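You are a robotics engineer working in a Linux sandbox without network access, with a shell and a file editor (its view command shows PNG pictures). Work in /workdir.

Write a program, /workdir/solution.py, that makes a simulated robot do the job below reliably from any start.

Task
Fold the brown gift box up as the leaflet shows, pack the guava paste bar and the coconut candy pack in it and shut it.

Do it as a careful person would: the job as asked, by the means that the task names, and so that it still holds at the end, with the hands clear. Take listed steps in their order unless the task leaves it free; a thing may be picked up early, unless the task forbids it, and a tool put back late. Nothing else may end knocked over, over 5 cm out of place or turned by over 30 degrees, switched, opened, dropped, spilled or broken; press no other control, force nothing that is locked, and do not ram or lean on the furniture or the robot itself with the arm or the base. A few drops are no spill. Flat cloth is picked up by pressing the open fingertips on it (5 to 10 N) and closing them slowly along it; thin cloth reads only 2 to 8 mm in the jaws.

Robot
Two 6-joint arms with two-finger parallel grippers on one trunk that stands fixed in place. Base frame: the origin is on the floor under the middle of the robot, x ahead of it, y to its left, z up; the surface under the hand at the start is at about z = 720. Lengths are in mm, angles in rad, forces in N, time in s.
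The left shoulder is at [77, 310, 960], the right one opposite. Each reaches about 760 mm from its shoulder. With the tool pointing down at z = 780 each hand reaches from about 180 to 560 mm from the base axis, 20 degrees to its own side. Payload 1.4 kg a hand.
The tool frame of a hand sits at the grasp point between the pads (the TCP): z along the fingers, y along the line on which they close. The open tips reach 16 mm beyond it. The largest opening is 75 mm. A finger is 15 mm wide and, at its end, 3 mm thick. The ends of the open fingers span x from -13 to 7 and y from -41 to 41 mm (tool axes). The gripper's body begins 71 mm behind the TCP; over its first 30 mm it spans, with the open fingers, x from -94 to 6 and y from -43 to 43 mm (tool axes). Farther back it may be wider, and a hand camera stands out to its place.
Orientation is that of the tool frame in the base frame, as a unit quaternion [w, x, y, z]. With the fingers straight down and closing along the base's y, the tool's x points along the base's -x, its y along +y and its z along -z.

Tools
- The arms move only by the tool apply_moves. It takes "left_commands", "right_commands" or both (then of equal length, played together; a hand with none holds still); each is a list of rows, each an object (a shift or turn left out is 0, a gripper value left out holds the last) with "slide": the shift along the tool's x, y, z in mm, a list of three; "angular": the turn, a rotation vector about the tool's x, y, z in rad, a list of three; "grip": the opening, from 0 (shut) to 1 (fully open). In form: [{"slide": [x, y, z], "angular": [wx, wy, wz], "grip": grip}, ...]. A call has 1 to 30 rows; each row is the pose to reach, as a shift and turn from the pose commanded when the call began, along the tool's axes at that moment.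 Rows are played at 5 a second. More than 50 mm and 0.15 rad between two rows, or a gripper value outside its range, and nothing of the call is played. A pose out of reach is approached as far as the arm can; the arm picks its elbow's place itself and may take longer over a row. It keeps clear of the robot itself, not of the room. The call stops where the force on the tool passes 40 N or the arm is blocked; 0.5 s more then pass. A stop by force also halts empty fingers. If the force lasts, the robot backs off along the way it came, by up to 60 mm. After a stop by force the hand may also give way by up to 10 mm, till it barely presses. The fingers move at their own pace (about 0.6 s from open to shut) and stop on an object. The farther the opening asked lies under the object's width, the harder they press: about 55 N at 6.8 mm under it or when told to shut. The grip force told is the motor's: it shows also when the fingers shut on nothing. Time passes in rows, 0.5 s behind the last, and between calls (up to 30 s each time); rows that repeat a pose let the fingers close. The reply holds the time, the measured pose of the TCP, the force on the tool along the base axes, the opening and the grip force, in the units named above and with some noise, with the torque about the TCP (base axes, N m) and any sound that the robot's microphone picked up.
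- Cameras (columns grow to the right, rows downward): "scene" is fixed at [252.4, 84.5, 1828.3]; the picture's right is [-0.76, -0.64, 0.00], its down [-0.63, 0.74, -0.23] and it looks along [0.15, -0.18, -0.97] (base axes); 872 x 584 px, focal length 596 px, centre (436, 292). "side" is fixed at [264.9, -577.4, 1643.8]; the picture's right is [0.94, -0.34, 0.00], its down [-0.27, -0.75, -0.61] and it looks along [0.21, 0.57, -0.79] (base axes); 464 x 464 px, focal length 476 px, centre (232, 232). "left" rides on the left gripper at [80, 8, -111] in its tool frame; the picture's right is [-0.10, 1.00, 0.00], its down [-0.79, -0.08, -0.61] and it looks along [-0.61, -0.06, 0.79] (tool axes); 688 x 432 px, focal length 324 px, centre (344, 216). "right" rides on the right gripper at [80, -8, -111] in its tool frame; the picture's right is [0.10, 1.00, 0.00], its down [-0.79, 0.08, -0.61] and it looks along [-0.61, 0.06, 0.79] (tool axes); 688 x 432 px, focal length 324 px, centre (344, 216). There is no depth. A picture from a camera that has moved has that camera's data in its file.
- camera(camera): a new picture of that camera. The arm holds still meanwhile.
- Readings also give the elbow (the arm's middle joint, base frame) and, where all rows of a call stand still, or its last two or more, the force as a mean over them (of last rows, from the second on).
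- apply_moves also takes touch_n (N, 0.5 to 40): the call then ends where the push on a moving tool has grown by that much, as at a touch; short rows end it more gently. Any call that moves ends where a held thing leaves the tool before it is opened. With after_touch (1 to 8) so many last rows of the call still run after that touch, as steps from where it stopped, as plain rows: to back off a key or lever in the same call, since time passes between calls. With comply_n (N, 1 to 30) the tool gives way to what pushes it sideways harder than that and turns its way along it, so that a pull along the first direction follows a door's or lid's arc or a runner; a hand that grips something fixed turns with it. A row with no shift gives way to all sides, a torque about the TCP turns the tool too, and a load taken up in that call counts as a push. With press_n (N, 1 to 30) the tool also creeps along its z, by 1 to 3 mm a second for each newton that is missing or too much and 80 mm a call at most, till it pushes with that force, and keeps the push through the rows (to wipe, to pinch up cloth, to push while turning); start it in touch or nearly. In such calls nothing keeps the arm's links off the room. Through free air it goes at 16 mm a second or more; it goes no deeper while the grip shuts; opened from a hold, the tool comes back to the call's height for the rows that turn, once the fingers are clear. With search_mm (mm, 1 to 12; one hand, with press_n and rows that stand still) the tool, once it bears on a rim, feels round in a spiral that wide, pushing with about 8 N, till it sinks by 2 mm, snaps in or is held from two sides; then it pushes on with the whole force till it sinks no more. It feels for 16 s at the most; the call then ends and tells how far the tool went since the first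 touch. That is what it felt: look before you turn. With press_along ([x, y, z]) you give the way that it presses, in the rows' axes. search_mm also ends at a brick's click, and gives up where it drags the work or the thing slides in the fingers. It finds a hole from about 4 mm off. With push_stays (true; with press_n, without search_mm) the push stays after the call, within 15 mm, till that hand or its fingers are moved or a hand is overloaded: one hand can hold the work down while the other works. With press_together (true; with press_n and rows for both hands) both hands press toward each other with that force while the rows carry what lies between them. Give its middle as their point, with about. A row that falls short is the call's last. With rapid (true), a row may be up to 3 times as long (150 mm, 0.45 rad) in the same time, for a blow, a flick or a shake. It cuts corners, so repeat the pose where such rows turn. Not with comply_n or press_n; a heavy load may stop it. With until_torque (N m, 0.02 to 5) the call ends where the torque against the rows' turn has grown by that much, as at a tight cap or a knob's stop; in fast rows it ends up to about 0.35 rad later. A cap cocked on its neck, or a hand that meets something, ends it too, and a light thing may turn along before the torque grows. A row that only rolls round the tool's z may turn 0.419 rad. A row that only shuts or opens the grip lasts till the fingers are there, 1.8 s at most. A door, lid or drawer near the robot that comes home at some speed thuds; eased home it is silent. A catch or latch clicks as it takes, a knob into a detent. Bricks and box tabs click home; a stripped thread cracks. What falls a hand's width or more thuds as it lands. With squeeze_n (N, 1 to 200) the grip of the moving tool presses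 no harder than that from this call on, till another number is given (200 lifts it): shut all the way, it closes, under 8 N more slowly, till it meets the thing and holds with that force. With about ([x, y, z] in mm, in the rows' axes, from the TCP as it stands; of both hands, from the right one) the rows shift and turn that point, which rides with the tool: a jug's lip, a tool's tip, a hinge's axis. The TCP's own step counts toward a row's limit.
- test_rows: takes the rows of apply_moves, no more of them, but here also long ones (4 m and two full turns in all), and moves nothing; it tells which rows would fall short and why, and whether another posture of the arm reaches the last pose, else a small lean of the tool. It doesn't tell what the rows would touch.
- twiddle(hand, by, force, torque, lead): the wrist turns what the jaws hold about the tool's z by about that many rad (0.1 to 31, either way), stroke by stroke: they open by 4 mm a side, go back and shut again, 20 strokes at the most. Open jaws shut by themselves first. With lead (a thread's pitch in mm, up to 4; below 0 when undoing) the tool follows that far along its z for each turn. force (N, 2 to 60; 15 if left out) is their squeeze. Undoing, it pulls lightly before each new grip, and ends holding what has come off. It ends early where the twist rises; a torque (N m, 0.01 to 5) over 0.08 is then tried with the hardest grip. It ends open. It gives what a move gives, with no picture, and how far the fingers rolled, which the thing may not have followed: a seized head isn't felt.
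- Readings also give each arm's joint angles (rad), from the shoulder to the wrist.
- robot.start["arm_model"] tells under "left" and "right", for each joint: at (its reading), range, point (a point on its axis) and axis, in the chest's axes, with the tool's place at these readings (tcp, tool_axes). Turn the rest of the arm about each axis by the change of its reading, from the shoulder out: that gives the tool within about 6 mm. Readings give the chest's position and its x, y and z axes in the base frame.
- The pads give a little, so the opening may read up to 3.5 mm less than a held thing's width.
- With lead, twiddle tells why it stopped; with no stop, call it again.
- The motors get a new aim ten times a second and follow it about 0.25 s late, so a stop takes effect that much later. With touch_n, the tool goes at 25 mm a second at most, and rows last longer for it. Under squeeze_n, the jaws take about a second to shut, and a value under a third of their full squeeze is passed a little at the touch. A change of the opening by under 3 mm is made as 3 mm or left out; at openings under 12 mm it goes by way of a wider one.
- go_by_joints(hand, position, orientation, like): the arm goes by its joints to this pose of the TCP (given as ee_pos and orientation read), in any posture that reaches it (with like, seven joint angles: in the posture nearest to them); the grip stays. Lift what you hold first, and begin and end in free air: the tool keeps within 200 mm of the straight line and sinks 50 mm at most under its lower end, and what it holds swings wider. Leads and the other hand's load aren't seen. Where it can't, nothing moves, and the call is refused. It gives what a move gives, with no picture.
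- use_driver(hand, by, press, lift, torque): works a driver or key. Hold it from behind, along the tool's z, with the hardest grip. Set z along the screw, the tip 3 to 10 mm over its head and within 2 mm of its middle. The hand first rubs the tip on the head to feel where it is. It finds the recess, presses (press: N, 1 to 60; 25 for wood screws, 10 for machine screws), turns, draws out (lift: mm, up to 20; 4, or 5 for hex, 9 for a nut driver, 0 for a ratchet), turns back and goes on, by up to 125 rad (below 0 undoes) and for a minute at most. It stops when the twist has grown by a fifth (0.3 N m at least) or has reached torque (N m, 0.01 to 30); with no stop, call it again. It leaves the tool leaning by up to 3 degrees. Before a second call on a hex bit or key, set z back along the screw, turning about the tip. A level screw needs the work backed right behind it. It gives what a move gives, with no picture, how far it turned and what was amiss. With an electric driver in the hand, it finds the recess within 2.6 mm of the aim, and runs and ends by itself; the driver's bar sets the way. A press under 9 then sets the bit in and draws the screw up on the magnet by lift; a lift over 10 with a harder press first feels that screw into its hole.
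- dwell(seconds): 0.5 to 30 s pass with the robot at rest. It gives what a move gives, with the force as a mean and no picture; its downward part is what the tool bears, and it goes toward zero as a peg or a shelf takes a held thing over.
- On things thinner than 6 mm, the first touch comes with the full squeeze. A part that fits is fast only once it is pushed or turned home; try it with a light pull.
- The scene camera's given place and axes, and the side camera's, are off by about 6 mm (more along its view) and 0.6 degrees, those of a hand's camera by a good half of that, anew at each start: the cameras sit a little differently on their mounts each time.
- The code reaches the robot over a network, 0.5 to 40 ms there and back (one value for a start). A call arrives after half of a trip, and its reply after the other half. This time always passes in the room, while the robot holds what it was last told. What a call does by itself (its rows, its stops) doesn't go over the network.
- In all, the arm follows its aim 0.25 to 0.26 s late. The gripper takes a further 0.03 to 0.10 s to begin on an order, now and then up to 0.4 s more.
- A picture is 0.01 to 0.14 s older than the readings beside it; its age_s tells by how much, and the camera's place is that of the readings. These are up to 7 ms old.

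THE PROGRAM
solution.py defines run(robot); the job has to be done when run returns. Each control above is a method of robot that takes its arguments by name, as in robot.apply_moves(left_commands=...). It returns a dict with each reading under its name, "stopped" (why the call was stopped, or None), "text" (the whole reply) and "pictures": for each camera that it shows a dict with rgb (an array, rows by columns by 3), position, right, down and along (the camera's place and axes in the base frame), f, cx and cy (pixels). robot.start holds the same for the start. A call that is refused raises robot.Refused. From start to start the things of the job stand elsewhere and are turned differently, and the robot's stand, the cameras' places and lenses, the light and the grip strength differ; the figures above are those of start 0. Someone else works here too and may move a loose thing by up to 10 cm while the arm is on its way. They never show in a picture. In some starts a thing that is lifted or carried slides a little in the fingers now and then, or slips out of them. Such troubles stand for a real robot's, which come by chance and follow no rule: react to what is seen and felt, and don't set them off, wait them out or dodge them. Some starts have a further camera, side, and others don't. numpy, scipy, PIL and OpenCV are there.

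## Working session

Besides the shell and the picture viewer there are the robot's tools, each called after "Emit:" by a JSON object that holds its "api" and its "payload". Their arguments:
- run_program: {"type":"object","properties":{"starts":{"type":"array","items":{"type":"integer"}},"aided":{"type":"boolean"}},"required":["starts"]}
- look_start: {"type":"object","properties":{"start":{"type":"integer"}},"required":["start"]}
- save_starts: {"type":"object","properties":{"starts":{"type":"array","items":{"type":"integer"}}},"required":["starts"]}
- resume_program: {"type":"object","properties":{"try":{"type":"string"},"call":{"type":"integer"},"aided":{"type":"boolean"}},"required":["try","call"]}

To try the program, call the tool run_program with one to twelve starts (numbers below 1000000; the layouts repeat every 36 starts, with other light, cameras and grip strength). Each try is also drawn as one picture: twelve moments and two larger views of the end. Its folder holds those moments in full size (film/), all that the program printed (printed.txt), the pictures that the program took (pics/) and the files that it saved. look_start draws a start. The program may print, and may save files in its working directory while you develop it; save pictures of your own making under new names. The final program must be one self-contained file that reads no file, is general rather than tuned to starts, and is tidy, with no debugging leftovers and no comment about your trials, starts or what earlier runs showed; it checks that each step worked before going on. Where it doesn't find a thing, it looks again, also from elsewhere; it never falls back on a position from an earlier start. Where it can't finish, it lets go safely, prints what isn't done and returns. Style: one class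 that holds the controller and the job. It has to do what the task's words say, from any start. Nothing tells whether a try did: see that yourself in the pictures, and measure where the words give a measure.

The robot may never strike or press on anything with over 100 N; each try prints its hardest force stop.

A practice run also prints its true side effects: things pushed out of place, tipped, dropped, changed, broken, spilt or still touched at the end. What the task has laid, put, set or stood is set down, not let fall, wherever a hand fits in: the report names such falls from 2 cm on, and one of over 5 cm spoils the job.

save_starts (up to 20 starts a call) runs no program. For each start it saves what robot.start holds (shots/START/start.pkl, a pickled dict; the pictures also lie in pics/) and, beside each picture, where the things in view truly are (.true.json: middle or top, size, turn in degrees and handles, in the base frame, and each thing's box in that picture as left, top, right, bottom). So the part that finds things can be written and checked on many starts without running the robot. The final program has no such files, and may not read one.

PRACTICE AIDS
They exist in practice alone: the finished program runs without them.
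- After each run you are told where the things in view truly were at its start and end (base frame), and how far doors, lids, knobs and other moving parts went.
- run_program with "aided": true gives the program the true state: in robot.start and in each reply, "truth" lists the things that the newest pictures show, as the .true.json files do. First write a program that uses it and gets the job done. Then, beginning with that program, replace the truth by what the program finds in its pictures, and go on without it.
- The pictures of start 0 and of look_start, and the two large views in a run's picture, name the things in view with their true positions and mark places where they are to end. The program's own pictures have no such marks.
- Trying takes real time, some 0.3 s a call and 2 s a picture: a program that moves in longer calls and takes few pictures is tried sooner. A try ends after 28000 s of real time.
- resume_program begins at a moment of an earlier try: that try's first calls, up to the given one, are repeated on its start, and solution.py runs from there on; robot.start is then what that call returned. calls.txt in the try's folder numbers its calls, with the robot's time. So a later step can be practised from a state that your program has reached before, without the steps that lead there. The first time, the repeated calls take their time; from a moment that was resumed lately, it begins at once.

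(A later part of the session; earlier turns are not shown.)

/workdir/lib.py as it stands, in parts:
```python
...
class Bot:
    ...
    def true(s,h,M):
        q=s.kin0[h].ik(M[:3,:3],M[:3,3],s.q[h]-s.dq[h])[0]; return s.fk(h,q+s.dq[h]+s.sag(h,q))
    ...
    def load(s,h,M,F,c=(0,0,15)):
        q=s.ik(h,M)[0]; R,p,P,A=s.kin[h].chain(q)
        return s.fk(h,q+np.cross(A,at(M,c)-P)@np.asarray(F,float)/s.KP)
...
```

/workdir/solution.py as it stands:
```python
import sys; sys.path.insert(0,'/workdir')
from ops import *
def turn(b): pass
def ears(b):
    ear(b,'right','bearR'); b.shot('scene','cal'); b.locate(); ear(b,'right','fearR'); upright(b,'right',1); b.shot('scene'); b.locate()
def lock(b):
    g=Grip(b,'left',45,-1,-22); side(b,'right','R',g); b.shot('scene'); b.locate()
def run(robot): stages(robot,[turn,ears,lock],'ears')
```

```bash
cd /workdir; cat box.py geo.py dry.py fake.py kin.py show.py util.py; ls v pics; ls runs/041_start15 runs/041_start15/pics; cat runs/041_start15/log.txt
```

```text
import numpy as np, cv2
from lib import T, rot, ex, rv
def _panels():
    P={'floor':(None,None,None,[(-88,-51.5),(88,-51.5),(88,51.5),(-88,51.5)]),
       'front':('floor',(0,-51.5),(0,-1),[(-85,-51.5),(-85,-114),(85,-114),(85,-51.5)]),
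       'back':('floor',(0,51.5),(0,1),[(85,51.5),(85,114.5),(-85,114.5),(-85,51.5)]),
       'lid':('back',(0,114.5),(0,1),[(76.5,114.5),(76.5,213.5),(-76.5,213.5),(-76.5,114.5)]),
       'tuck':('lid',(0,213.5),(0,1),[(72.5,213.5),(72.5,252),(69,263),(62,269.5),(54,271.5),(-54,271.5),(-62,269.5),(-69,263),(-72.5,252),(-72.5,213.5)])}
    side={'outer':('floor',88,[(88,-52.7),(151,-52.7),(151,52.7),(88,52.7)]),
          'top':('outer',151,[(151,-48.5),(158,-48.5),(158,48.5),(151,48.5)]),
          'inner':('top',158,[(158,-48.3),(217.5,-45.3),(217.5,45.3),(158,48.3)]),
          'fear':('front',85,[(85,-111.7),(106,-110.7),(131.5,-96),(131.5,-58),(128,-54.5),(85,-54.5)]),
          'bear':('back',85,[(85,54.5),(128,54.5),(131.5,58),(131.5,96),(106,110.7),(85,111.7)]),
          'wing':('lid',76.5,[(76.5,116.7),(90,120.5),(104,129.7),(117.7,143.3),(130,159.5),(130,188),(76.5,206.7)])}
    for n,(par,x,poly) in side.items():
        for s,t in((1,'R'),(-1,'L')):
            P[n+t]=(par+t if par in side else par,(s*x,0),(s,0),[(s*a,b) for a,b in poly][::s])
    return {n:(a,b,c,np.array(d,float)) for n,(a,b,c,d) in P.items()}
PAN=_panels(); NAMES=list(PAN)
TR={'front wall':'front','back wall':'back','lid':'lid','tuck flap':'tuck'}
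for w,t in(('left','L'),('right','R')):
    TR.update({w+' outer wall':'outer'+t,w+' wall top':'top'+t,w+' inner wall':'inner'+t,w+' front ear':'fear'+t,w+' back ear':'bear'+t,w+' lid wing':'wing'+t})
def boxT(x,y,yaw,z=721.5): return T(rot((0,0,1),np.radians(yaw)),(x,y,z))
def frames(B,ang):
    F={}
    for n,(par,piv,out,_) in PAN.items():
        if par is None: F[n]=B; continue
        R=rot((out[1],-out[0],0),np.radians(ang.get(n,0))); p=np.r_[piv,0.]
        F[n]=F[par]@T(R,p-R@p)
    return F
def at(M,p): return np.asarray(p,float)@M[:3,:3].T+M[:3,3]
def camT(p): return T(np.c_[p['right'],p['down'],p['along']],p['position'])
def project(p,C,P):
    d=(P-C[:3,3])@C[:3,:3]; z=np.maximum(d[...,2],5)
    return np.stack([p['cx']-.5+p['f']*d[...,0]/z,p['cy']-.5+p['f']*d[...,1]/z],-1)
def draw(p,C,B,ang,col=(0,255,0),im=None):
    im=p['rgb'].copy() if im is None else im
    for n,M in frames(B,ang).items():
        poly=PAN[n][3]; P=at(M,np.c_[poly,np.full(len(poly),1.5)])
        if ((P-C[:3,3])@C[:3,2]).min()>15: cv2.polylines(im,[np.round(project(p,C,P)*8).astype(np.int32)],True,col,1,cv2.LINE_AA,3)
    return im
def outline(step=4):
    P=[];N=[]
    for n,(_,_,_,poly) in PAN.items():
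        for a,b in zip(poly,np.roll(poly,-1,0)):
            L=np.linalg.norm(b-a); t=(b-a)/L; nr=np.array([t[1],-t[0]]); k=max(1,int(L/step))
            for i in range(k):
                p=a+(i+.5)/k*(b-a); o=p+5*nr
                if any(cv2.pointPolygonTest(q[3].astype(np.float32),tuple(o),True)>-1 for q in PAN.values()): continue
                if abs(p[0])<12 and p[1]<-100 or abs(p[1])<11 and abs(p[0])>200: continue
                P.append(np.r_[p,1.5]);N.append(np.r_[nr,0])
    return np.array(P),np.array(N)
OP,ON=outline()
def sample(im,uv): return cv2.remap(im,uv[...,0].astype(np.float32),uv[...,1].astype(np.float32),cv2.INTER_LINEAR,borderValue=np.nan)
def fitflat(p,C,B,ranges=(40,30,20,12,8,5,3,3)):
    rgb=cv2.GaussianBlur(p['rgb'].astype(np.float32),(0,0),.8)
    g=(rgb[...,0]-rgb[...,2])/(rgb.sum(-1)+30)*3
    P=at(B,OP); N=ON@B[:3,:3].T; C=C.copy()
    for r in ranges:
        uv=project(p,C,P); tn=project(p,C,P+np.cross([0,0,1],N))-uv; tn/=np.linalg.norm(tn,axis=1)[:,None]+1e-9
        nr=np.c_[tn[:,1],-tn[:,0]]; nr*=np.sign(((project(p,C,P+N)-uv)*nr).sum(1))[:,None]
        s=np.arange(-r-3,r+3.1,.5); prof=sample(g,uv[:,None]+s[:,None]*nr[:,None])
        ins=prof[:,:-8]; out=prof[:,8:]; resp=np.nan_to_num(np.where((ins>.25)&(out<-.12),prof[:,2:-6]-prof[:,6:-2],0))
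        k=resp.argmax(1); i=np.arange(len(k)); ok=(resp[i,k]>.2)&((P-C[:3,3])@C[:3,2]>30)
        w=np.maximum(resp-.6*resp[i,k][:,None],0)*(np.abs(np.arange(resp.shape[1])-k[:,None])<5)
        e=(w*s[4:-4]).sum(1)/(w.sum(1)+1e-9)
        Jm=[]
        for j in range(6):
            d=np.zeros(6); d[j]=1; Jm.append(((project(p,C@T(ex(d[3:]/200),d[:3]),P)-uv)*nr).sum(1))
        Jm=np.array(Jm).T[ok]; e=e[ok]; d=np.zeros(6)
        for it in range(8):
            w=1/(1+((e-Jm@d)/(r/6+.2))**2)
            d=np.linalg.solve(Jm.T@(w[:,None]*Jm)+np.eye(6)*(r/10)**2,Jm.T@(w*e))
        C=C@T(ex(d[3:]/200),d[:3])
    res=e-Jm@d
    return C,ok.sum(),np.median(np.abs(res)),np.sqrt(np.diag(np.linalg.inv(Jm.T@Jm+1e-3*np.eye(6))))
from util import *; from lib import *; from box import *; from reach import solve,K
from scipy.spatial import cKDTree
def seg(a,b,r,n=None):
    a,b=np.array(a,float),np.array(b,float); n=n or int(np.linalg.norm(b-a)/(r*.6))+2
    return np.c_[np.linspace(a,b,n),np.full(n,r)]
def hand_pts(w):
    S=[]
    for s in(1,-1):
        for z in np.arange(16,-57,-4.):
            d=16-z; th=np.interp(d,[0,25,66,72],[3,6,19,19]); x0=np.interp(d,[0,37,50,62,72],[-8,-41,-56,-80,-88])
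            for x in np.linspace(x0,5,int((5-x0)/5)+2):
                for y in(0,th): S.append((x,s*(w/2+y),z,0))
    for x in np.linspace(-86,-2,8):
        for y in np.linspace(-35,35,7):
            for z in(-63,-78): S.append((x,y,z,8))
    return np.vstack([S,seg((-44,0,-100),(-44,0,-170),31),seg((-60,0,-166),(-90,0,-166),31),seg((-15,0,-120),(80,0,-120),12),[(83,0,-119,22)]])
HP={w:hand_pts(w) for w in(0,20,50,75)}
def arm_pts(h,q,w=75):
    R,p,P,A=K[h].chain(q); H=HP[min(HP,key=lambda k:abs(k-w))].copy(); H[:,:3]=H[:,:3]@R.T+p
    j6=p+R@[-84,0,-166]
    return np.vstack([H,seg(P[3],j6,32),seg(P[3]-A[3]*25,P[3]+A[3]*25,33),seg(P[2],P[3],36),seg(P[1],P[2],42)])
def gap(a,b):
    d=np.linalg.norm(a[:,None,:3]-b[None,:,:3],axis=2)-a[:,3,None]-b[None,:,3]; return d.min()
def panel_gap(a,B,ang):
    out={}
    for n,M in frames(B,ang).items():
        p=at(np.linalg.inv(M),a[:,:3]); poly=PAN[n][3]; e=np.roll(poly,-1,0)-poly; nr=np.c_[e[:,1],-e[:,0]]/np.linalg.norm(e,axis=1)[:,None]
        d2=np.maximum((np.einsum('pkj,kj->pk',p[:,None,:2]-poly,nr)).max(1),0)
        out[n]=(np.hypot(d2,p[:,2])-1.5-a[:,3]).min()
    return out
def check(B,ang={},tag='',**hands):
    pts={}; s=tag
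    for h,(M,w) in hands.items():
        m,q=solve(h,M)
        if q is None: print(tag,h,'unreachable'); return
        pts[h]=a=arm_pts(h,q,w); wx=K[h].chain(q)[2][3]
        g=panel_gap(a,B,ang)
        s+=f' | {h} lim {m:.2f} j5 {wx.round(0)} low {(a[a[:,3]>0,2]-a[a[:,3]>0,3]).min()-720:.0f} near '+','.join(f'{n}:{v:.0f}' for n,v in g.items() if v<8 and (n in ang or v<-2))
    if len(pts)==2: s+=f' | gap {gap(*pts.values()):.0f}'
    print(s); return pts
def view(pts,B,ang,eyes=((-500,-300,450),(0,-650,250),(650,0,250))):
    ims=[]
    for e in eyes:
        c=at(B,(0,0,60)); e=at(B,e); z=unit(c-e); x=unit(np.cross(z,[0,0,1])); C=T(np.c_[x,np.cross(z,x),z],e); p=dict(f=700,cx=300,cy=260,rgb=np.full((420,600,3),255,np.uint8))
        items=[]
        for n,M in frames(B,ang).items():
            P=at(M,np.c_[PAN[n][3],np.zeros(len(PAN[n][3]))]); items.append((np.linalg.norm(P.mean(0)-e)+(300 if P[:,2].max()<725 else 0),'p',project(p,C,P),None))
        for h,a in pts.items():
            for s in a:
                d=(s[:3]-e)@z
                if d>100: items.append((d,h,project(p,C,s[:3]),max(1.5,s[3])*700/d))
        im=p['rgb']
        for d,k,uv,r in sorted(items,key=lambda t:-t[0]):
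            if k=='p': cv2.fillPoly(im,[uv.astype(np.int32)],(210,170,120)); cv2.polylines(im,[uv.astype(np.int32)],True,(90,60,20))
            else: g=int(np.clip(200-(d-450)*.5,40,230)); cv2.circle(im,tuple(uv.astype(int)),int(r),(g,g//2,g//2) if k=='left' else (g//2,g//2,g),-1)
        ims.append(im)
    return ims
"""kinematic dry run of solution.py from its checkpoint: catches crashes, joint limits, the body limit and hand-hand gaps"""
import sys,os,re; sys.path.insert(0,'/workdir')
import ops,lib,util,geo
from ops import *
KEEP={'back':70}
def play(s,paths,grip={},**kw):
    n=max(len(p) for p in paths.values()); s.n+=1; bad=[]
    for h,p in paths.items():
        A=s.cmd[h]; worst=(999,)
        for k,M in enumerate(p):
            q,ok=s.ik(h,M,s.q[h]); s.q[h]=q; r=q-s.dq[h]; m=np.minimum(r-LIM[0],LIM[1]-r); P=at(M,BULK[:,:3])
            if not ok or m.min()<.04: bad.append(f'{h} joint {m.argmin()+1} {m.min():.2f}')
            if (P[:,0]-BULK[:,3]).min()<175: bad.append(f'{h} body {(P[:,0]-BULK[:,3]).min():.0f}')
            if np.linalg.norm(M[:3,3]-A[:3,3])>49 or np.linalg.norm(rv(A[:3,:3].T@M[:3,:3]))>.148: bad.append('step')
            A=M
            if k%2==0:
                a=geo.arm_pts(h,q,min(s.w.get(h,75),75)); a=a[np.linalg.norm(a[:,:3]-at(M,(0,0,15)),axis=1)>62][::2]
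                G=geo.panel_gap(a,s.B@T(np.eye(3),(0,0,1.5)),{n:v if v is not None else KEEP.get(n,0) for n,v in s.ang.items()})
                G={n:v for n,v in G.items() if s.ang.get(n,0) is not None and not(n[:3] in('top','inn') and s.ang.get('outer'+n[-1],0) is None)}; G['table']=(a[:,2]-a[:,3]).min()-720; n=min(G,key=G.get)
                if G[n]<5: bad.append(f'{h} near {n} {G[n]:.0f}')
        s.cmd[h]=s.pose[h]=p[-1]
    g=geo.gap(*[geo.arm_pts(h,s.q[h],min(s.w.get(h,75),75))[::3] for h in('left','right')])
    if g<12: bad.append(f'gap {g:.0f}')
    if bad: print('call',s.n,[f.name+':'+str(f.lineno) for f in __import__('traceback').extract_stack()[3:-1]][-4:],bad[0],'..',bad[-1],len(bad))
    return s.last
Bot.play=play; Bot.look=lambda s,h:0; Bot.shot=lambda s,*a:0; Bot.dwell=lambda s,t:0; Bot.mark=lambda s,n:print('mark',n); Bot.save=lambda s:0
Bot.locate=lambda s:0
_r=Bot.restore
def restore(s,n): _r(s,n); s.pose=dict(s.cmd)
Bot.restore=restore
class R: start=util.start(15)
os.chdir('/workdir/v'); import runpy; runpy.run_path('/workdir/solution.py')['run'](R)
from ops import *
import util
class R:
    start=util.start(15)
def bot():
    import os; os.chdir('/workdir/v'); b=Bot(R); b.ang={}; return b
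class Dry:
    """stands in for the robot: poses follow the commands, truth stays"""
    def __init__(s,ck):
        s.c=pickle.load(open(f'/workdir/ck/{ck}.pkl','rb')); s.start=util.start(15)
import numpy as np
from scipy.spatial.transform import Rotation as Rot
def rot(axis,a):
    x,y,z=axis; K=np.array([[0,-z,y],[z,0,-x],[-y,x,0]])
    return np.eye(3)+np.sin(a)*K+(1-np.cos(a))*K@K
def Rq(q): return Rot.from_quat([q[1],q[2],q[3],q[0]]).as_matrix()
J=[0,1,3,4,5,6]
class Kin:
    def __init__(s,m,chest=(0,0,960)):
        s.at=np.array(m['at'])[J]; s.pt=np.array(m['point'])[J]+chest
        s.ax=np.array(m['axis'])[J]; s.ax/=np.linalg.norm(s.ax,axis=1)[:,None]
        s.rng=np.array(m['range'])[J]; s.tcp=np.array(m['tcp'])+chest
        s.R=Rot.from_matrix(np.array(m['tool_axes']).T).as_matrix()
    def chain(s,q):
        R=np.eye(3); t=np.zeros(3); P=[];A=[]
        for i in range(6):
            P.append(R@s.pt[i]+t); A.append(R@s.ax[i])
            r=rot(s.ax[i],q[i]-s.at[i]); t=t+R@(s.pt[i]-r@s.pt[i]); R=R@r
        return R@s.R,R@s.tcp+t,np.array(P),np.array(A)
    def ik(s,R,p,q):
        q=np.array(q,float)
        for it in range(40):
            Rc,pc,P,A=s.chain(q)
            e=np.r_[p-pc,200*Rot.from_matrix(R@Rc.T).as_rotvec()]
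            if np.abs(e).max()<.05: return q,True
            Jm=np.vstack([np.cross(A,pc-P).T,200*A.T])
            d=np.linalg.solve(Jm.T@Jm+25*np.eye(6),Jm.T@e)
            q+=d*min(1,.4/np.abs(d).max())
        return q,False
import sys; from util import *
d=sorted(glob.glob('/workdir/runs/*'))[-1]
print(d); print(open(d+'/log.txt').read())
try:
    D=pickle.load(open(d+'/data.pkl','rb')); ims=[]
    for x in [x for x in D if x["tag"]!="cal"]:
        im=x['pic']['rgb'].copy()
        if x['cam'] in('left','right'): im=np.ascontiguousarray(im[::-1,::-1])
        cv2.putText(im,f"{x['n']} {x['tag']}",(5,20),0,.7,(255,255,0),2); ims.append(cv2.resize(im,(int(im.shape[1]*330/im.shape[0]),330),interpolation=cv2.INTER_AREA))
    sheet(ims,3,'a')
except Exception as e: print(e)
import json,glob,pickle,numpy as np,cv2
from PIL import Image
def start(s): return pickle.load(open(f'/workdir/shots/{s}/start.pkl','rb'))
def truth(s):
    things={}
    for f in glob.glob(f'/workdir/shots/{s}/pics/*.true.json'):
        for t in json.load(open(f))['things']: things.setdefault(t['name'],t)
    return things
def proj(p,P):
    d=np.asarray(P,float)-p['position']
    z=d@p['along']
    return np.stack([p['cx']+p['f']*(d@p['right'])/z,p['cy']+p['f']*(d@p['down'])/z],-1)
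def rect(p,c,yaw,z,xr,yr,k):
    xs=np.arange(xr[0],xr[1],1/k); ys=np.arange(yr[1],yr[0],-1/k)
    X,Y=np.meshgrid(xs,ys); a=np.radians(yaw)
    P=np.stack([c[0]+X*np.cos(a)-Y*np.sin(a),c[1]+X*np.sin(a)+Y*np.cos(a),0*X+z],-1)
    uv=proj(p,P).astype(np.float32)
    return cv2.remap(p['rgb'],uv[...,0]-.5,uv[...,1]-.5,cv2.INTER_CUBIC)
def sheet(ims,cols,name,w=None):
    ims=[Image.fromarray(np.ascontiguousarray(i)) for i in ims]
    if w: ims=[i.resize((w,int(i.height*w/i.width)),Image.LANCZOS) for i in ims]
    W=max(i.width for i in ims);H=max(i.height for i in ims)
    S=Image.new('RGB',(cols*W,-(-len(ims)//cols)*H))
    for k,i in enumerate(ims): S.paste(i,(k%cols*W,k//cols*H))
    S.save('/workdir/v/'+name+'.png')
def data(n): return pickle.load(open(glob.glob(f'/workdir/runs/{n:03d}_*/data.pkl')[0],'rb'))
pics:

v:
a.png
b.png
blank.npy
blank.png
cal.pkl
cal15.pkl
cal16.pkl
calq.pkl
leaf.png
log.txt
ov0.png
ov1.png
ov2.png
runs/041_start15:
calls.txt
data.pkl
film
film.png
log.txt
pics
printed.txt
solution.py

runs/041_start15/pics:
135_scene.json
135_scene.png
143_right.json
143_right.png
155_right.json
155_right.png
160_right.json
160_right.png
161_scene.json
161_scene.png
lifted #103 box [429.0, -3.0, 737.0] -89.0 17 {'fearR': 88.8, 'bearR': 85.5, 'front': 71.3, 'back': 72.9, 'tuck': 20.8}
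under #104 right pt [192.4 -22.7  18.5] off aim [ 4.4  2.3 -3. ] push [-1.6 -0.  -0.2] w 0.0
      #104 box [428.0, 3.0, 737.0] -89.0 17 {'outerR': 5.4, 'topR': 2.9, 'innerR': 2.5, 'fearR': 88.8, 'bearR': 85.5, 'front': 72.8, 'back': 72.5, 'tuck': 20.8}
down #105 box [429.0, 2.0, 722.0] -88.0 0 {'outerR': 10.4, 'topR': 6.0, 'innerR': 5.3, 'fearR': 88.8, 'bearR': 85.5, 'front': 77.3, 'back': 72.0, 'tuck': 20.8}
88 #106 right pt [102.   -8.4  80.1] off aim [1.4 1.6 0.7] push [-1.6  0.9 -0.1] w 60.0
      #106 box [429.0, 2.0, 722.0] -88.0 0 {'outerR': 85.7, 'topR': 6.9, 'innerR': 6.0, 'fearR': 88.8, 'bearR': 87.8, 'front': 77.0, 'back': 72.0, 'tuck': 20.8}
front #107 box [429.0, 2.0, 721.0] -88.0 0 {'outerR': 86.2, 'topR': 6.6, 'innerR': 5.8, 'fearR': 89.1, 'bearR': 88.0, 'front': 88.8, 'back': 72.0, 'tuck': 20.8}
40 #110 right pt [ 85.8 -10.1  72.2] off aim [ 2.4 -0.1 -0.9] push [-2.4  0.7 -1.3] w 65.0
      #110 box [429.0, 2.0, 721.0] -88.0 0 {'outerR': 90.4, 'topR': 22.6, 'innerR': 12.7, 'fearR': 90.2, 'bearR': 90.4, 'front': 88.9, 'back': 72.0, 'tuck': 20.8}
70 #112 right pt [ 75.3 -10.6  64.4] off aim [ 1.9 -0.6  0.1] push [-2.   0.5 -1.7] w 57.8
      #112 box [429.0, 2.0, 721.0] -88.0 0 {'outerR': 90.4, 'topR': 53.2, 'innerR': 13.0, 'fearR': 90.2, 'bearR': 94.2, 'front': 88.9, 'back': 72.0, 'tuck': 20.8}
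100 #114 right pt [68.9 -9.6 57.8] off aim [-1.4  0.4  4.6] push [-1.4  1.2 -3.4] w 49.8
      #114 box [429.0, 2.0, 721.0] -88.0 0 {'outerR': 90.4, 'topR': 67.0, 'innerR': 24.1, 'fearR': 90.1, 'bearR': 98.0, 'front': 88.9, 'back': 72.0, 'tuck': 20.8}
130 #116 right pt [69.1 -7.9 48.8] off aim [-3.1  2.1  7.1] push [-1.   1.6 -5.6] w 37.8
      #116 box [429.0, 2.0, 721.0] -88.0 0 {'outerR': 90.4, 'topR': 66.5, 'innerR': 52.2, 'fearR': 90.0, 'bearR': 98.1, 'front': 89.0, 'back': 72.0, 'tuck': 20.8}
160 #118 right pt [76.2 -6.4 42.2] off aim [-2.4  3.6  9.2] push [-0.4  1.8 -7.4] w 21.0
      #118 box [429.0, 2.0, 721.0] -88.0 0 {'outerR': 89.9, 'topR': 57.7, 'innerR': 96.1, 'fearR': 89.5, 'bearR': 92.0, 'front': 89.0, 'back': 71.5, 'tuck': 20.8}
8 #120 right pt [81.  -6.1 42.2] off aim [2.4 3.9 9.2] push [-0.3  1.7 -6.3] w 10.5
      #120 box [429.0, 2.0, 721.0] -88.0 0 {'outerR': 90.0, 'topR': 56.5, 'innerR': 117.3, 'fearR': 89.5, 'bearR': 89.6, 'front': 89.0, 'back': 71.1, 'tuck': 20.8}
0 #121 right pt [81.6 -6.2 41.9] off aim [3.  3.8 9. ] push [-0.5  1.6 -6.2] w 8.2
      #121 box [429.0, 2.0, 721.0] -88.0 0 {'outerR': 90.4, 'topR': 55.2, 'innerR': 123.3, 'fearR': 89.9, 'bearR': 90.0, 'front': 89.0, 'back': 70.6, 'tuck': 20.8}
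open #122 box [429.0, 2.0, 721.0] -88.0 0 {'outerR': 87.6, 'topR': 42.8, 'innerR': 97.8, 'fearR': 89.2, 'bearR': 88.5, 'front': 89.0, 'back': 70.2, 'tuck': 20.8}
out #123 box [429.0, 2.0, 721.0] -88.0 0 {'outerR': 51.6, 'topR': 35.6, 'innerR': 67.0, 'fearR': 88.8, 'bearR': 85.5, 'front': 89.0, 'back': 70.2, 'tuck': 20.8}
== mark lock call 125
```

View /workdir/start0/pics/000_scene.png

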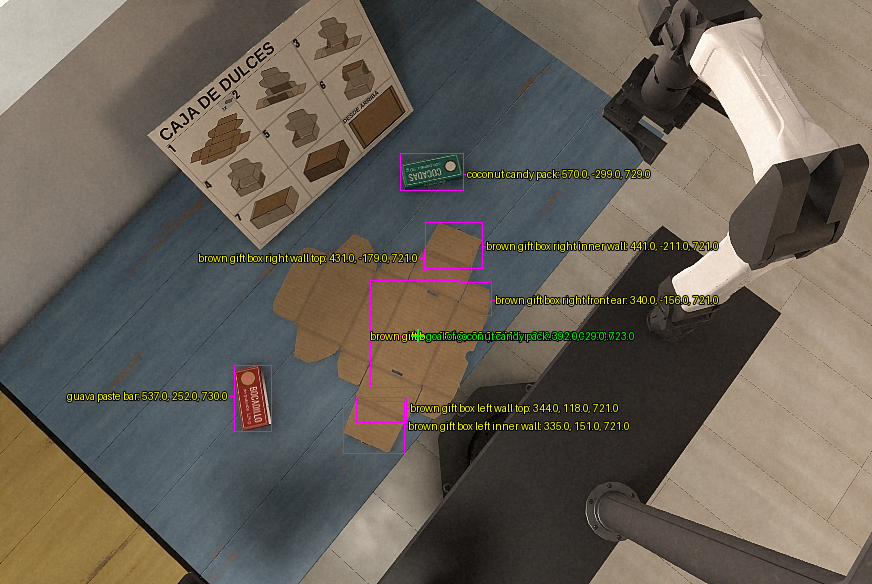

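```bash
cd /workdir; python3 show.py >/dev/null; python3 -c "
import json
for t in json.load(open('shots/15/pics/000_scene.true.json'))['things']: print(t)
" | cut -c1-420; cat runs/041_start15/printed.txt | tail -30
```

```text
{'name': 'brown gift box', 'centre': [361.0, -76.0, 721.0], 'size': [176.0, 103.0, 3.0], 'yaw': -96.0, 'tilt': 0, 'foot_top_z': [720.0, 723.0], 'box': [389, 303, 483, 367]}
{'name': 'guava paste bar', 'centre': [310.0, 324.0, 730.0], 'size': [110.0, 48.0, 20.0], 'yaw': -55.0, 'tilt': 0, 'foot_top_z': [720.0, 740.0], 'box': [609, 298, 635, 321]}
{'name': 'brown gift box inside', 'top': [365.0, -77.0, 723.0], 'size': [132.0, 76.0], 'yaw': -96.0}
{'name': 'coconut candy pack', 'centre': [317.0, -425.0, 729.0], 'size': [118.0, 50.0, 18.0], 'yaw': -29.0, 'tilt': 0, 'foot_top_z': [720.0, 738.0], 'box': [227, 285, 267, 344]}
{'name': 'brown gift box left wall top', 'centre': [378.0, 78.0, 721.0], 'moves': 'turns', 'axis': [0.99, -0.11, 0.0], 'pivot': [378.0, 74.0, 721.0], 'now': -0.0, 'shut_open': [90.0, 0.0], 'box': [509, 319, 518, 369]}
{'name': 'brown gift box left front ear', 'centre': [292.0, 40.0, 721.0], 'handles': [[297.0, 56.0, 721.0]], 'moves': 'turns', 'axis': [0.99, -0.11, 0.0], 'pivot': [287.0, 18.0, 721.0], 'now': -0.0, 'shut_open': [90.0, 0.0], 'box': [482, 283, 508, 315]}
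{'name': 'brown gift box left inner wall', 'centre': [382.0, 111.0, 721.0], 'handles': [[385.0, 135.0, 721.0]], 'moves': 'turns', 'axis': [0.99, -0.11, 0.0], 'pivot': [379.0, 81.0, 721.0], 'now': -0.0, 'shut_open': [90.0, 0.0], 'box': [518, 320, 549, 364]}
{'name': 'brown gift box left outer wall', 'centre': [374.0, 43.0, 721.0], 'moves': 'turns', 'axis': [0.99, -0.11, 0.0], 'pivot': [371.0, 12.0, 721.0], 'now': -0.0, 'shut_open': [90.0, 0.0], 'box': [477, 314, 516, 371]}
{'name': 'brown gift box right outer wall', 'centre': [347.0, -195.0, 721.0], 'moves': 'turns', 'axis': [-0.99, 0.11, 0.0], 'pivot': [351.0, -164.0, 721.0], 'now': -0.0, 'shut_open': [90.0, 0.0], 'box': [356, 299, 393, 356]}
{'name': 'brown gift box right wall top', 'centre': [343.0, -230.0, 721.0], 'moves': 'turns', 'axis': [-0.99, 0.11, 0.0], 'pivot': [344.0, -226.0, 721.0], 'now': -0.0, 'shut_open': [90.0, 0.0], 'box': [352, 300, 361, 345]}
{'name': 'brown gift box right inner wall', 'centre': [340.0, -264.0, 721.0], 'handles': [[337.0, -287.0, 721.0]], 'moves': 'turns', 'axis': [-0.99, 0.11, 0.0], 'pivot': [343.0, -233.0, 721.0], 'now': -0.0, 'shut_open': [90.0, 0.0], 'box': [324, 298, 357, 344]}
{'name': 'brown gift box left back ear', 'centre': [454.0, 22.0, 721.0], 'handles': [[452.0, 39.0, 721.0]], 'moves': 'turns', 'axis': [0.99, -0.11, 0.0], 'pivot': [454.0, -1.0, 721.0], 'now': 0.0, 'shut_open': [90.0, 0.0], 'box': [471, 368, 498, 398]}
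{'name': 'brown gift box right front ear', 'centre': [268.0, -174.0, 721.0], 'handles': [[270.0, -191.0, 721.0]], 'moves': 'turns', 'axis': [-0.99, 0.11, 0.0], 'pivot': [268.0, -151.0, 721.0], 'now': -0.0, 'shut_open': [90.0, 0.0], 'box': [371, 272, 399, 302]}
{'name': 'brown gift box right back ear', 'centre': [430.0, -192.0, 721.0], 'handles': [[424.0, -208.0, 721.0]], 'moves': 'turns', 'axis': [-0.99, 0.11, 0.0], 'pivot': [435.0, -170.0, 721.0], 'now': 0.0, 'shut_open': [90.0, 0.0], 'box': [381, 357, 386, 381]}
{'name': 'brown gift box front wall', 'centre': [279.0, -67.0, 721.0], 'moves': 'turns', 'axis': [0.11, 0.99, 0.0], 'pivot': [310.0, -70.0, 721.0], 'now': 0.0, 'shut_open': [90.0, 0.0], 'box': [395, 271, 486, 314]}
{'name': 'brown gift box back wall', 'centre': [443.0, -85.0, 721.0], 'moves': 'turns', 'axis': [-0.11, -0.99, 0.0], 'pivot': [412.0, -82.0, 721.0], 'now': -0.0, 'shut_open': [90.0, 0.0], 'box': [401, 358, 475, 398]}
```

View /workdir/v/a.png

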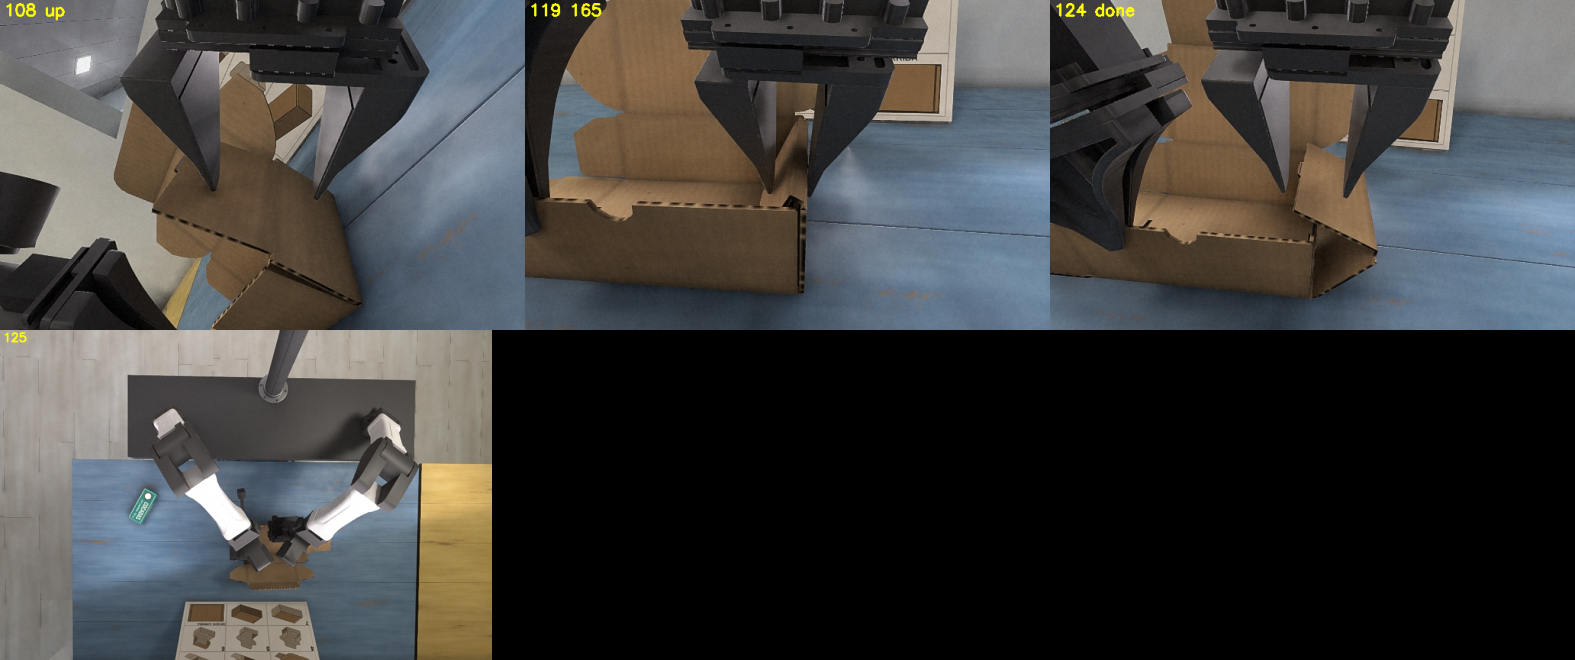

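View /workdir/v/leaf.png

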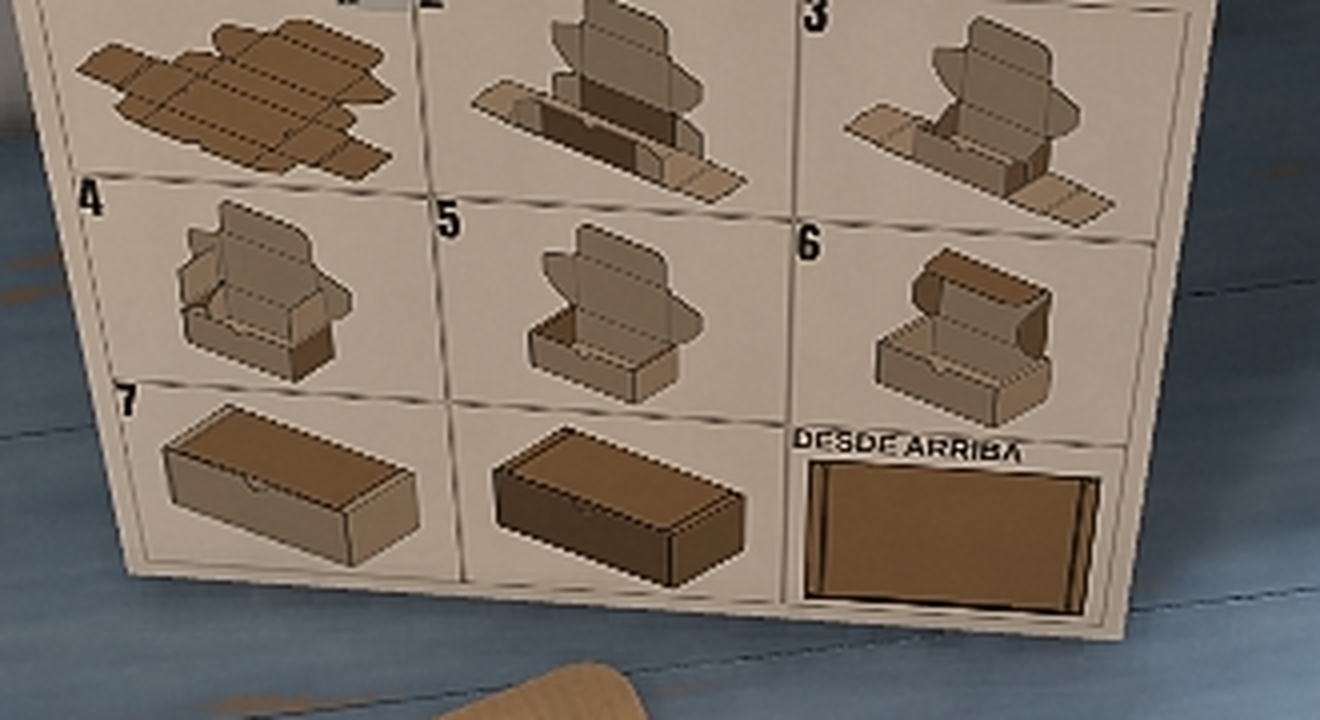

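```bash
cd /workdir; cat runs/032_start15/solution.py; cat runs/032_start15/log.txt | cut -c1-200; tail -22 runs/032_start15/calls.txt | cut -c1-150; grep -l "'back': 1[34]" runs/*/log.txt; grep -h -E "'(back|front)': 1[345]" runs/*/log.txt | cut -c1-190 | tail -30
```

```text
import sys; sys.path.insert(0,'/workdir')
from ops import *
def place(b): pass
def lifts(b):
    away(b,'left'); b.shot('scene','cal'); b.locate()
    pinchlift(b,'right','front',-40,1,top=50); away(b,'right'); b.shot('scene','cal'); b.locate()
    pinchlift(b,'right','tuck',0,-1,R=58,top=42,beta=-3); b.shot('scene','cal'); b.locate()
def back(b):
    P=b.P; h='right'
    free=hold(b,'left',(0,-8,3),90,48,-90)
    E=Edge(b,h,'back',0)
    goto(b,h,E(260,80,55,0)[0],0)
    b.keys(h,[E(250,20,63,0),E(235,5,63,0),E(195,5,63,0)]); b.ts(h,'under'); b.shot(h,'under')
    b.keys(h,[E(*p,63,0) for p in((150,30),(120,80),(92,112),(54,78),(30,46))],v=12); b.ts(h,'plough')
    W=lambda t:E.pol(52,t,63-max(t-70,0)*.3,0,n=3)
    b.keys(h,[W(t) for t in range(70,140,10)]+[W(138)],v=8); b.ts(h,'arc')
    for i in range(3): b.track(h,[W(138)]); b.ts(h,'top')
    b.dwell(6); b.ts(h,'held')
    b.keys(h,[W(t) for t in(125,110,95,80,65)]+[E(80,45,63,0),E(150,60,55,0)],v=12); b.angles('rel')
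    free(); b.shot('scene'); b.locate(); b.angles('free')
def run(robot): stages(robot,[place,lifts,back],'place')
look right 88 0.17 true-model tip [ 3.7 -0.2  0.7] [-0.5  0.5  0.4]
peak #33 box [386.0, 7.0, 721.0] -176.0 0 {'front': 50.8}
free #35 box [386.0, 5.0, 722.0] -176.0 0 {'front': 24.8}
look right 108 0.38 true-model tip [1.8 0.9 0.7] [-0.5 -0.5  0.5]
peak #44 box [386.0, 6.0, 722.0] -176.0 0 {'front': 24.8, 'tuck': 43.0}
free #46 box [386.0, 7.0, 722.0] -177.0 0 {'front': 24.8, 'tuck': 20.0}
== mark lifts call 47
hold #50 left pt [  2.5 -11.7   0.4] off aim [-34.2  54.6  72.5] push [  0.    1.3 -20. ] w 0.0
      #50 box [386.0, 7.0, 721.0] -177.0 0 {'front': 24.8, 'tuck': 20.0}
under #52 right pt [  1.  247.1   4.2] off aim [ 1.   0.6 -2.3] push [-0.4 -0.   0.3] w 0.0
      #52 box [386.0, 7.0, 721.0] -177.0 0 {'front': 24.8, 'tuck': 20.2}
plough #54 right pt [-4.3 91.  48.5] off aim [-4.4  9.5  0.9] push [-0.7 -7.2 -1.7] w 0.0
      #54 box [386.0, 7.0, 721.0] -177.0 0 {'front': 24.8, 'back': 50.8, 'lid': 1.7, 'tuck': 21.1}
arc #55 right pt [-1.2 16.6 44.3] off aim [-1.2  1.7  5.8] push [-0.2 -2.4 -2.6] w 0.0
      #55 box [386.0, 7.0, 721.0] -177.0 0 {'front': 24.8, 'back': 129.8, 'lid': 1.0, 'tuck': 21.1}
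top #56 right pt [-1.2 13.3 41.6] off aim [-1.2 -1.6  3.1] push [ 0.1 -2.2 -3.2] w 0.0
      #56 box [386.0, 7.0, 721.0] -177.0 0 {'front': 24.8, 'back': 134.6, 'lid': 1.0, 'tuck': 21.1}
top #57 right pt [-1.  13.5 41.1] off aim [-1.  -1.4  2.6] push [ 0.2 -2.  -3.9] w 0.0
      #57 box [386.0, 7.0, 721.0] -177.0 0 {'bearL': -0.7, 'bearR': -0.7, 'front': 24.8, 'back': 134.6, 'lid': 0.9, 'tuck': 21.1}
top #58 right pt [-1.2 12.8 40.9] off aim [-1.2 -2.   2.4] push [-0.  -2.1 -4.4] w 0.0
      #58 box [386.0, 7.0, 721.0] -177.0 0 {'bearL': -1.1, 'bearR': -1.1, 'front': 24.8, 'back': 135.0, 'tuck': 20.9}
held #59 right pt [-1.2 12.7 40.8] off aim [-1.2 -2.1  2.3] push [-0.  -2.  -4.3] w 0.0
      #59 box [386.0, 7.0, 721.0] -177.0 0 {'bearL': -1.4, 'bearR': -1.4, 'front': 24.8, 'back': 135.0, 'tuck': 20.8}
rel #60 box [386.0, 7.0, 721.0] -177.0 0 {'bearL': -1.4, 'bearR': -1.4, 'front': 24.8, 'back': 77.2, 'tuck': 20.8}
free #62 box [386.0, 7.0, 721.0] -177.0 0 {'bearL': -1.4, 'bearR': -1.4, 'front': 24.8, 'back': 77.2, 'tuck': 20.8}
== mark back call 62
41 84.6 s apply_moves
42 86.6 s apply_moves
43 90.3 s apply_moves
44 93.8 s dwell
45 95.1 s apply_moves
46 98.7 s apply_moves
47 98.7 s camera
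48 101.0 s apply_moves
49 102.8 s apply_moves
50 106.5 s apply_moves
51 109.4 s apply_moves
52 111.6 s apply_moves
53 111.6 s camera
54 116.7 s apply_moves
55 120.3 s apply_moves
56 121.0 s apply_moves
57 121.7 s apply_moves
58 122.5 s apply_moves
59 129.0 s dwell
60 133.7 s apply_moves
61 136.4 s apply_moves
62 136.4 s camera
runs/031_start15/log.txt
runs/032_start15/log.txt
 #31 box [328.0, -86.0, 722.0] -88.0 0 {'front': 15.7}
 #33 box [328.0, -86.0, 722.0] -88.0 0 {'front': 15.7}
  rel #37 box [328.0, -86.0, 722.0] -88.0 0 {'front': 15.7}
 #41 box [347.0, -69.0, 723.0] -90.0 1 {'fearL': -5.0, 'outerL': 0.6, 'bearL': 0.6, 'fearR': -5.0, 'front': 137.4, 'back': 1.3}
 #25 box [404.0, -62.0, 721.0] 165.0 0 {'fearL': -4.5, 'fearR': -4.5, 'bearR': 0.7, 'front': 138.7}
 #30 box [401.0, -62.0, 726.0] 165.0 5 {'fearL': -20.0, 'outerL': 0.9, 'outerR': 1.0, 'fearR': -20.0, 'bearR': 0.7, 'front': 147.1, 'back': 4.9}
 #35 box [395.0, -66.0, 726.0] 165.0 5 {'fearL': -24.2, 'outerL': 1.0, 'outerR': 1.1, 'fearR': -24.2, 'bearR': 0.6, 'front': 148.3, 'back': 5.4}
waited #35 box [395.0, -68.0, 721.0] 165.0 0 {'fearL': -50.9, 'outerL': 0.8, 'outerR': 0.8, 'fearR': -50.9, 'bearR': 0.6, 'front': 154.3}
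      #19 box [385.0, 4.0, 721.0] 180.0 0 {'fearL': -2.1, 'fearR': -2.1, 'front': 136.2}
      #53 box [391.0, 2.0, 721.0] -179.0 0 {'topR': 1.0, 'innerR': 1.1, 'bearR': 1.1, 'front': 24.5, 'back': 14.1, 'lid': 6.1, 'tuck': 1.8, 'wingL': 0.7}
      #68 box [391.0, 2.0, 721.0] -179.0 0 {'topR': 1.0, 'innerR': 1.1, 'front': 24.5, 'back': 132.0, 'lid': 0.7, 'tuck': 1.1, 'wingL': 0.7}
      #69 box [391.0, 2.0, 721.0] -179.0 0 {'topR': 1.0, 'innerR': 1.1, 'front': 24.5, 'back': 132.1, 'lid': 0.7, 'tuck': 1.1, 'wingL': 0.7}
      #56 box [386.0, 7.0, 721.0] -177.0 0 {'front': 24.8, 'back': 134.6, 'lid': 1.0, 'tuck': 21.1}
      #57 box [386.0, 7.0, 721.0] -177.0 0 {'bearL': -0.7, 'bearR': -0.7, 'front': 24.8, 'back': 134.6, 'lid': 0.9, 'tuck': 21.1}
      #58 box [386.0, 7.0, 721.0] -177.0 0 {'bearL': -1.1, 'bearR': -1.1, 'front': 24.8, 'back': 135.0, 'tuck': 20.9}
      #59 box [386.0, 7.0, 721.0] -177.0 0 {'bearL': -1.4, 'bearR': -1.4, 'front': 24.8, 'back': 135.0, 'tuck': 20.8}
```

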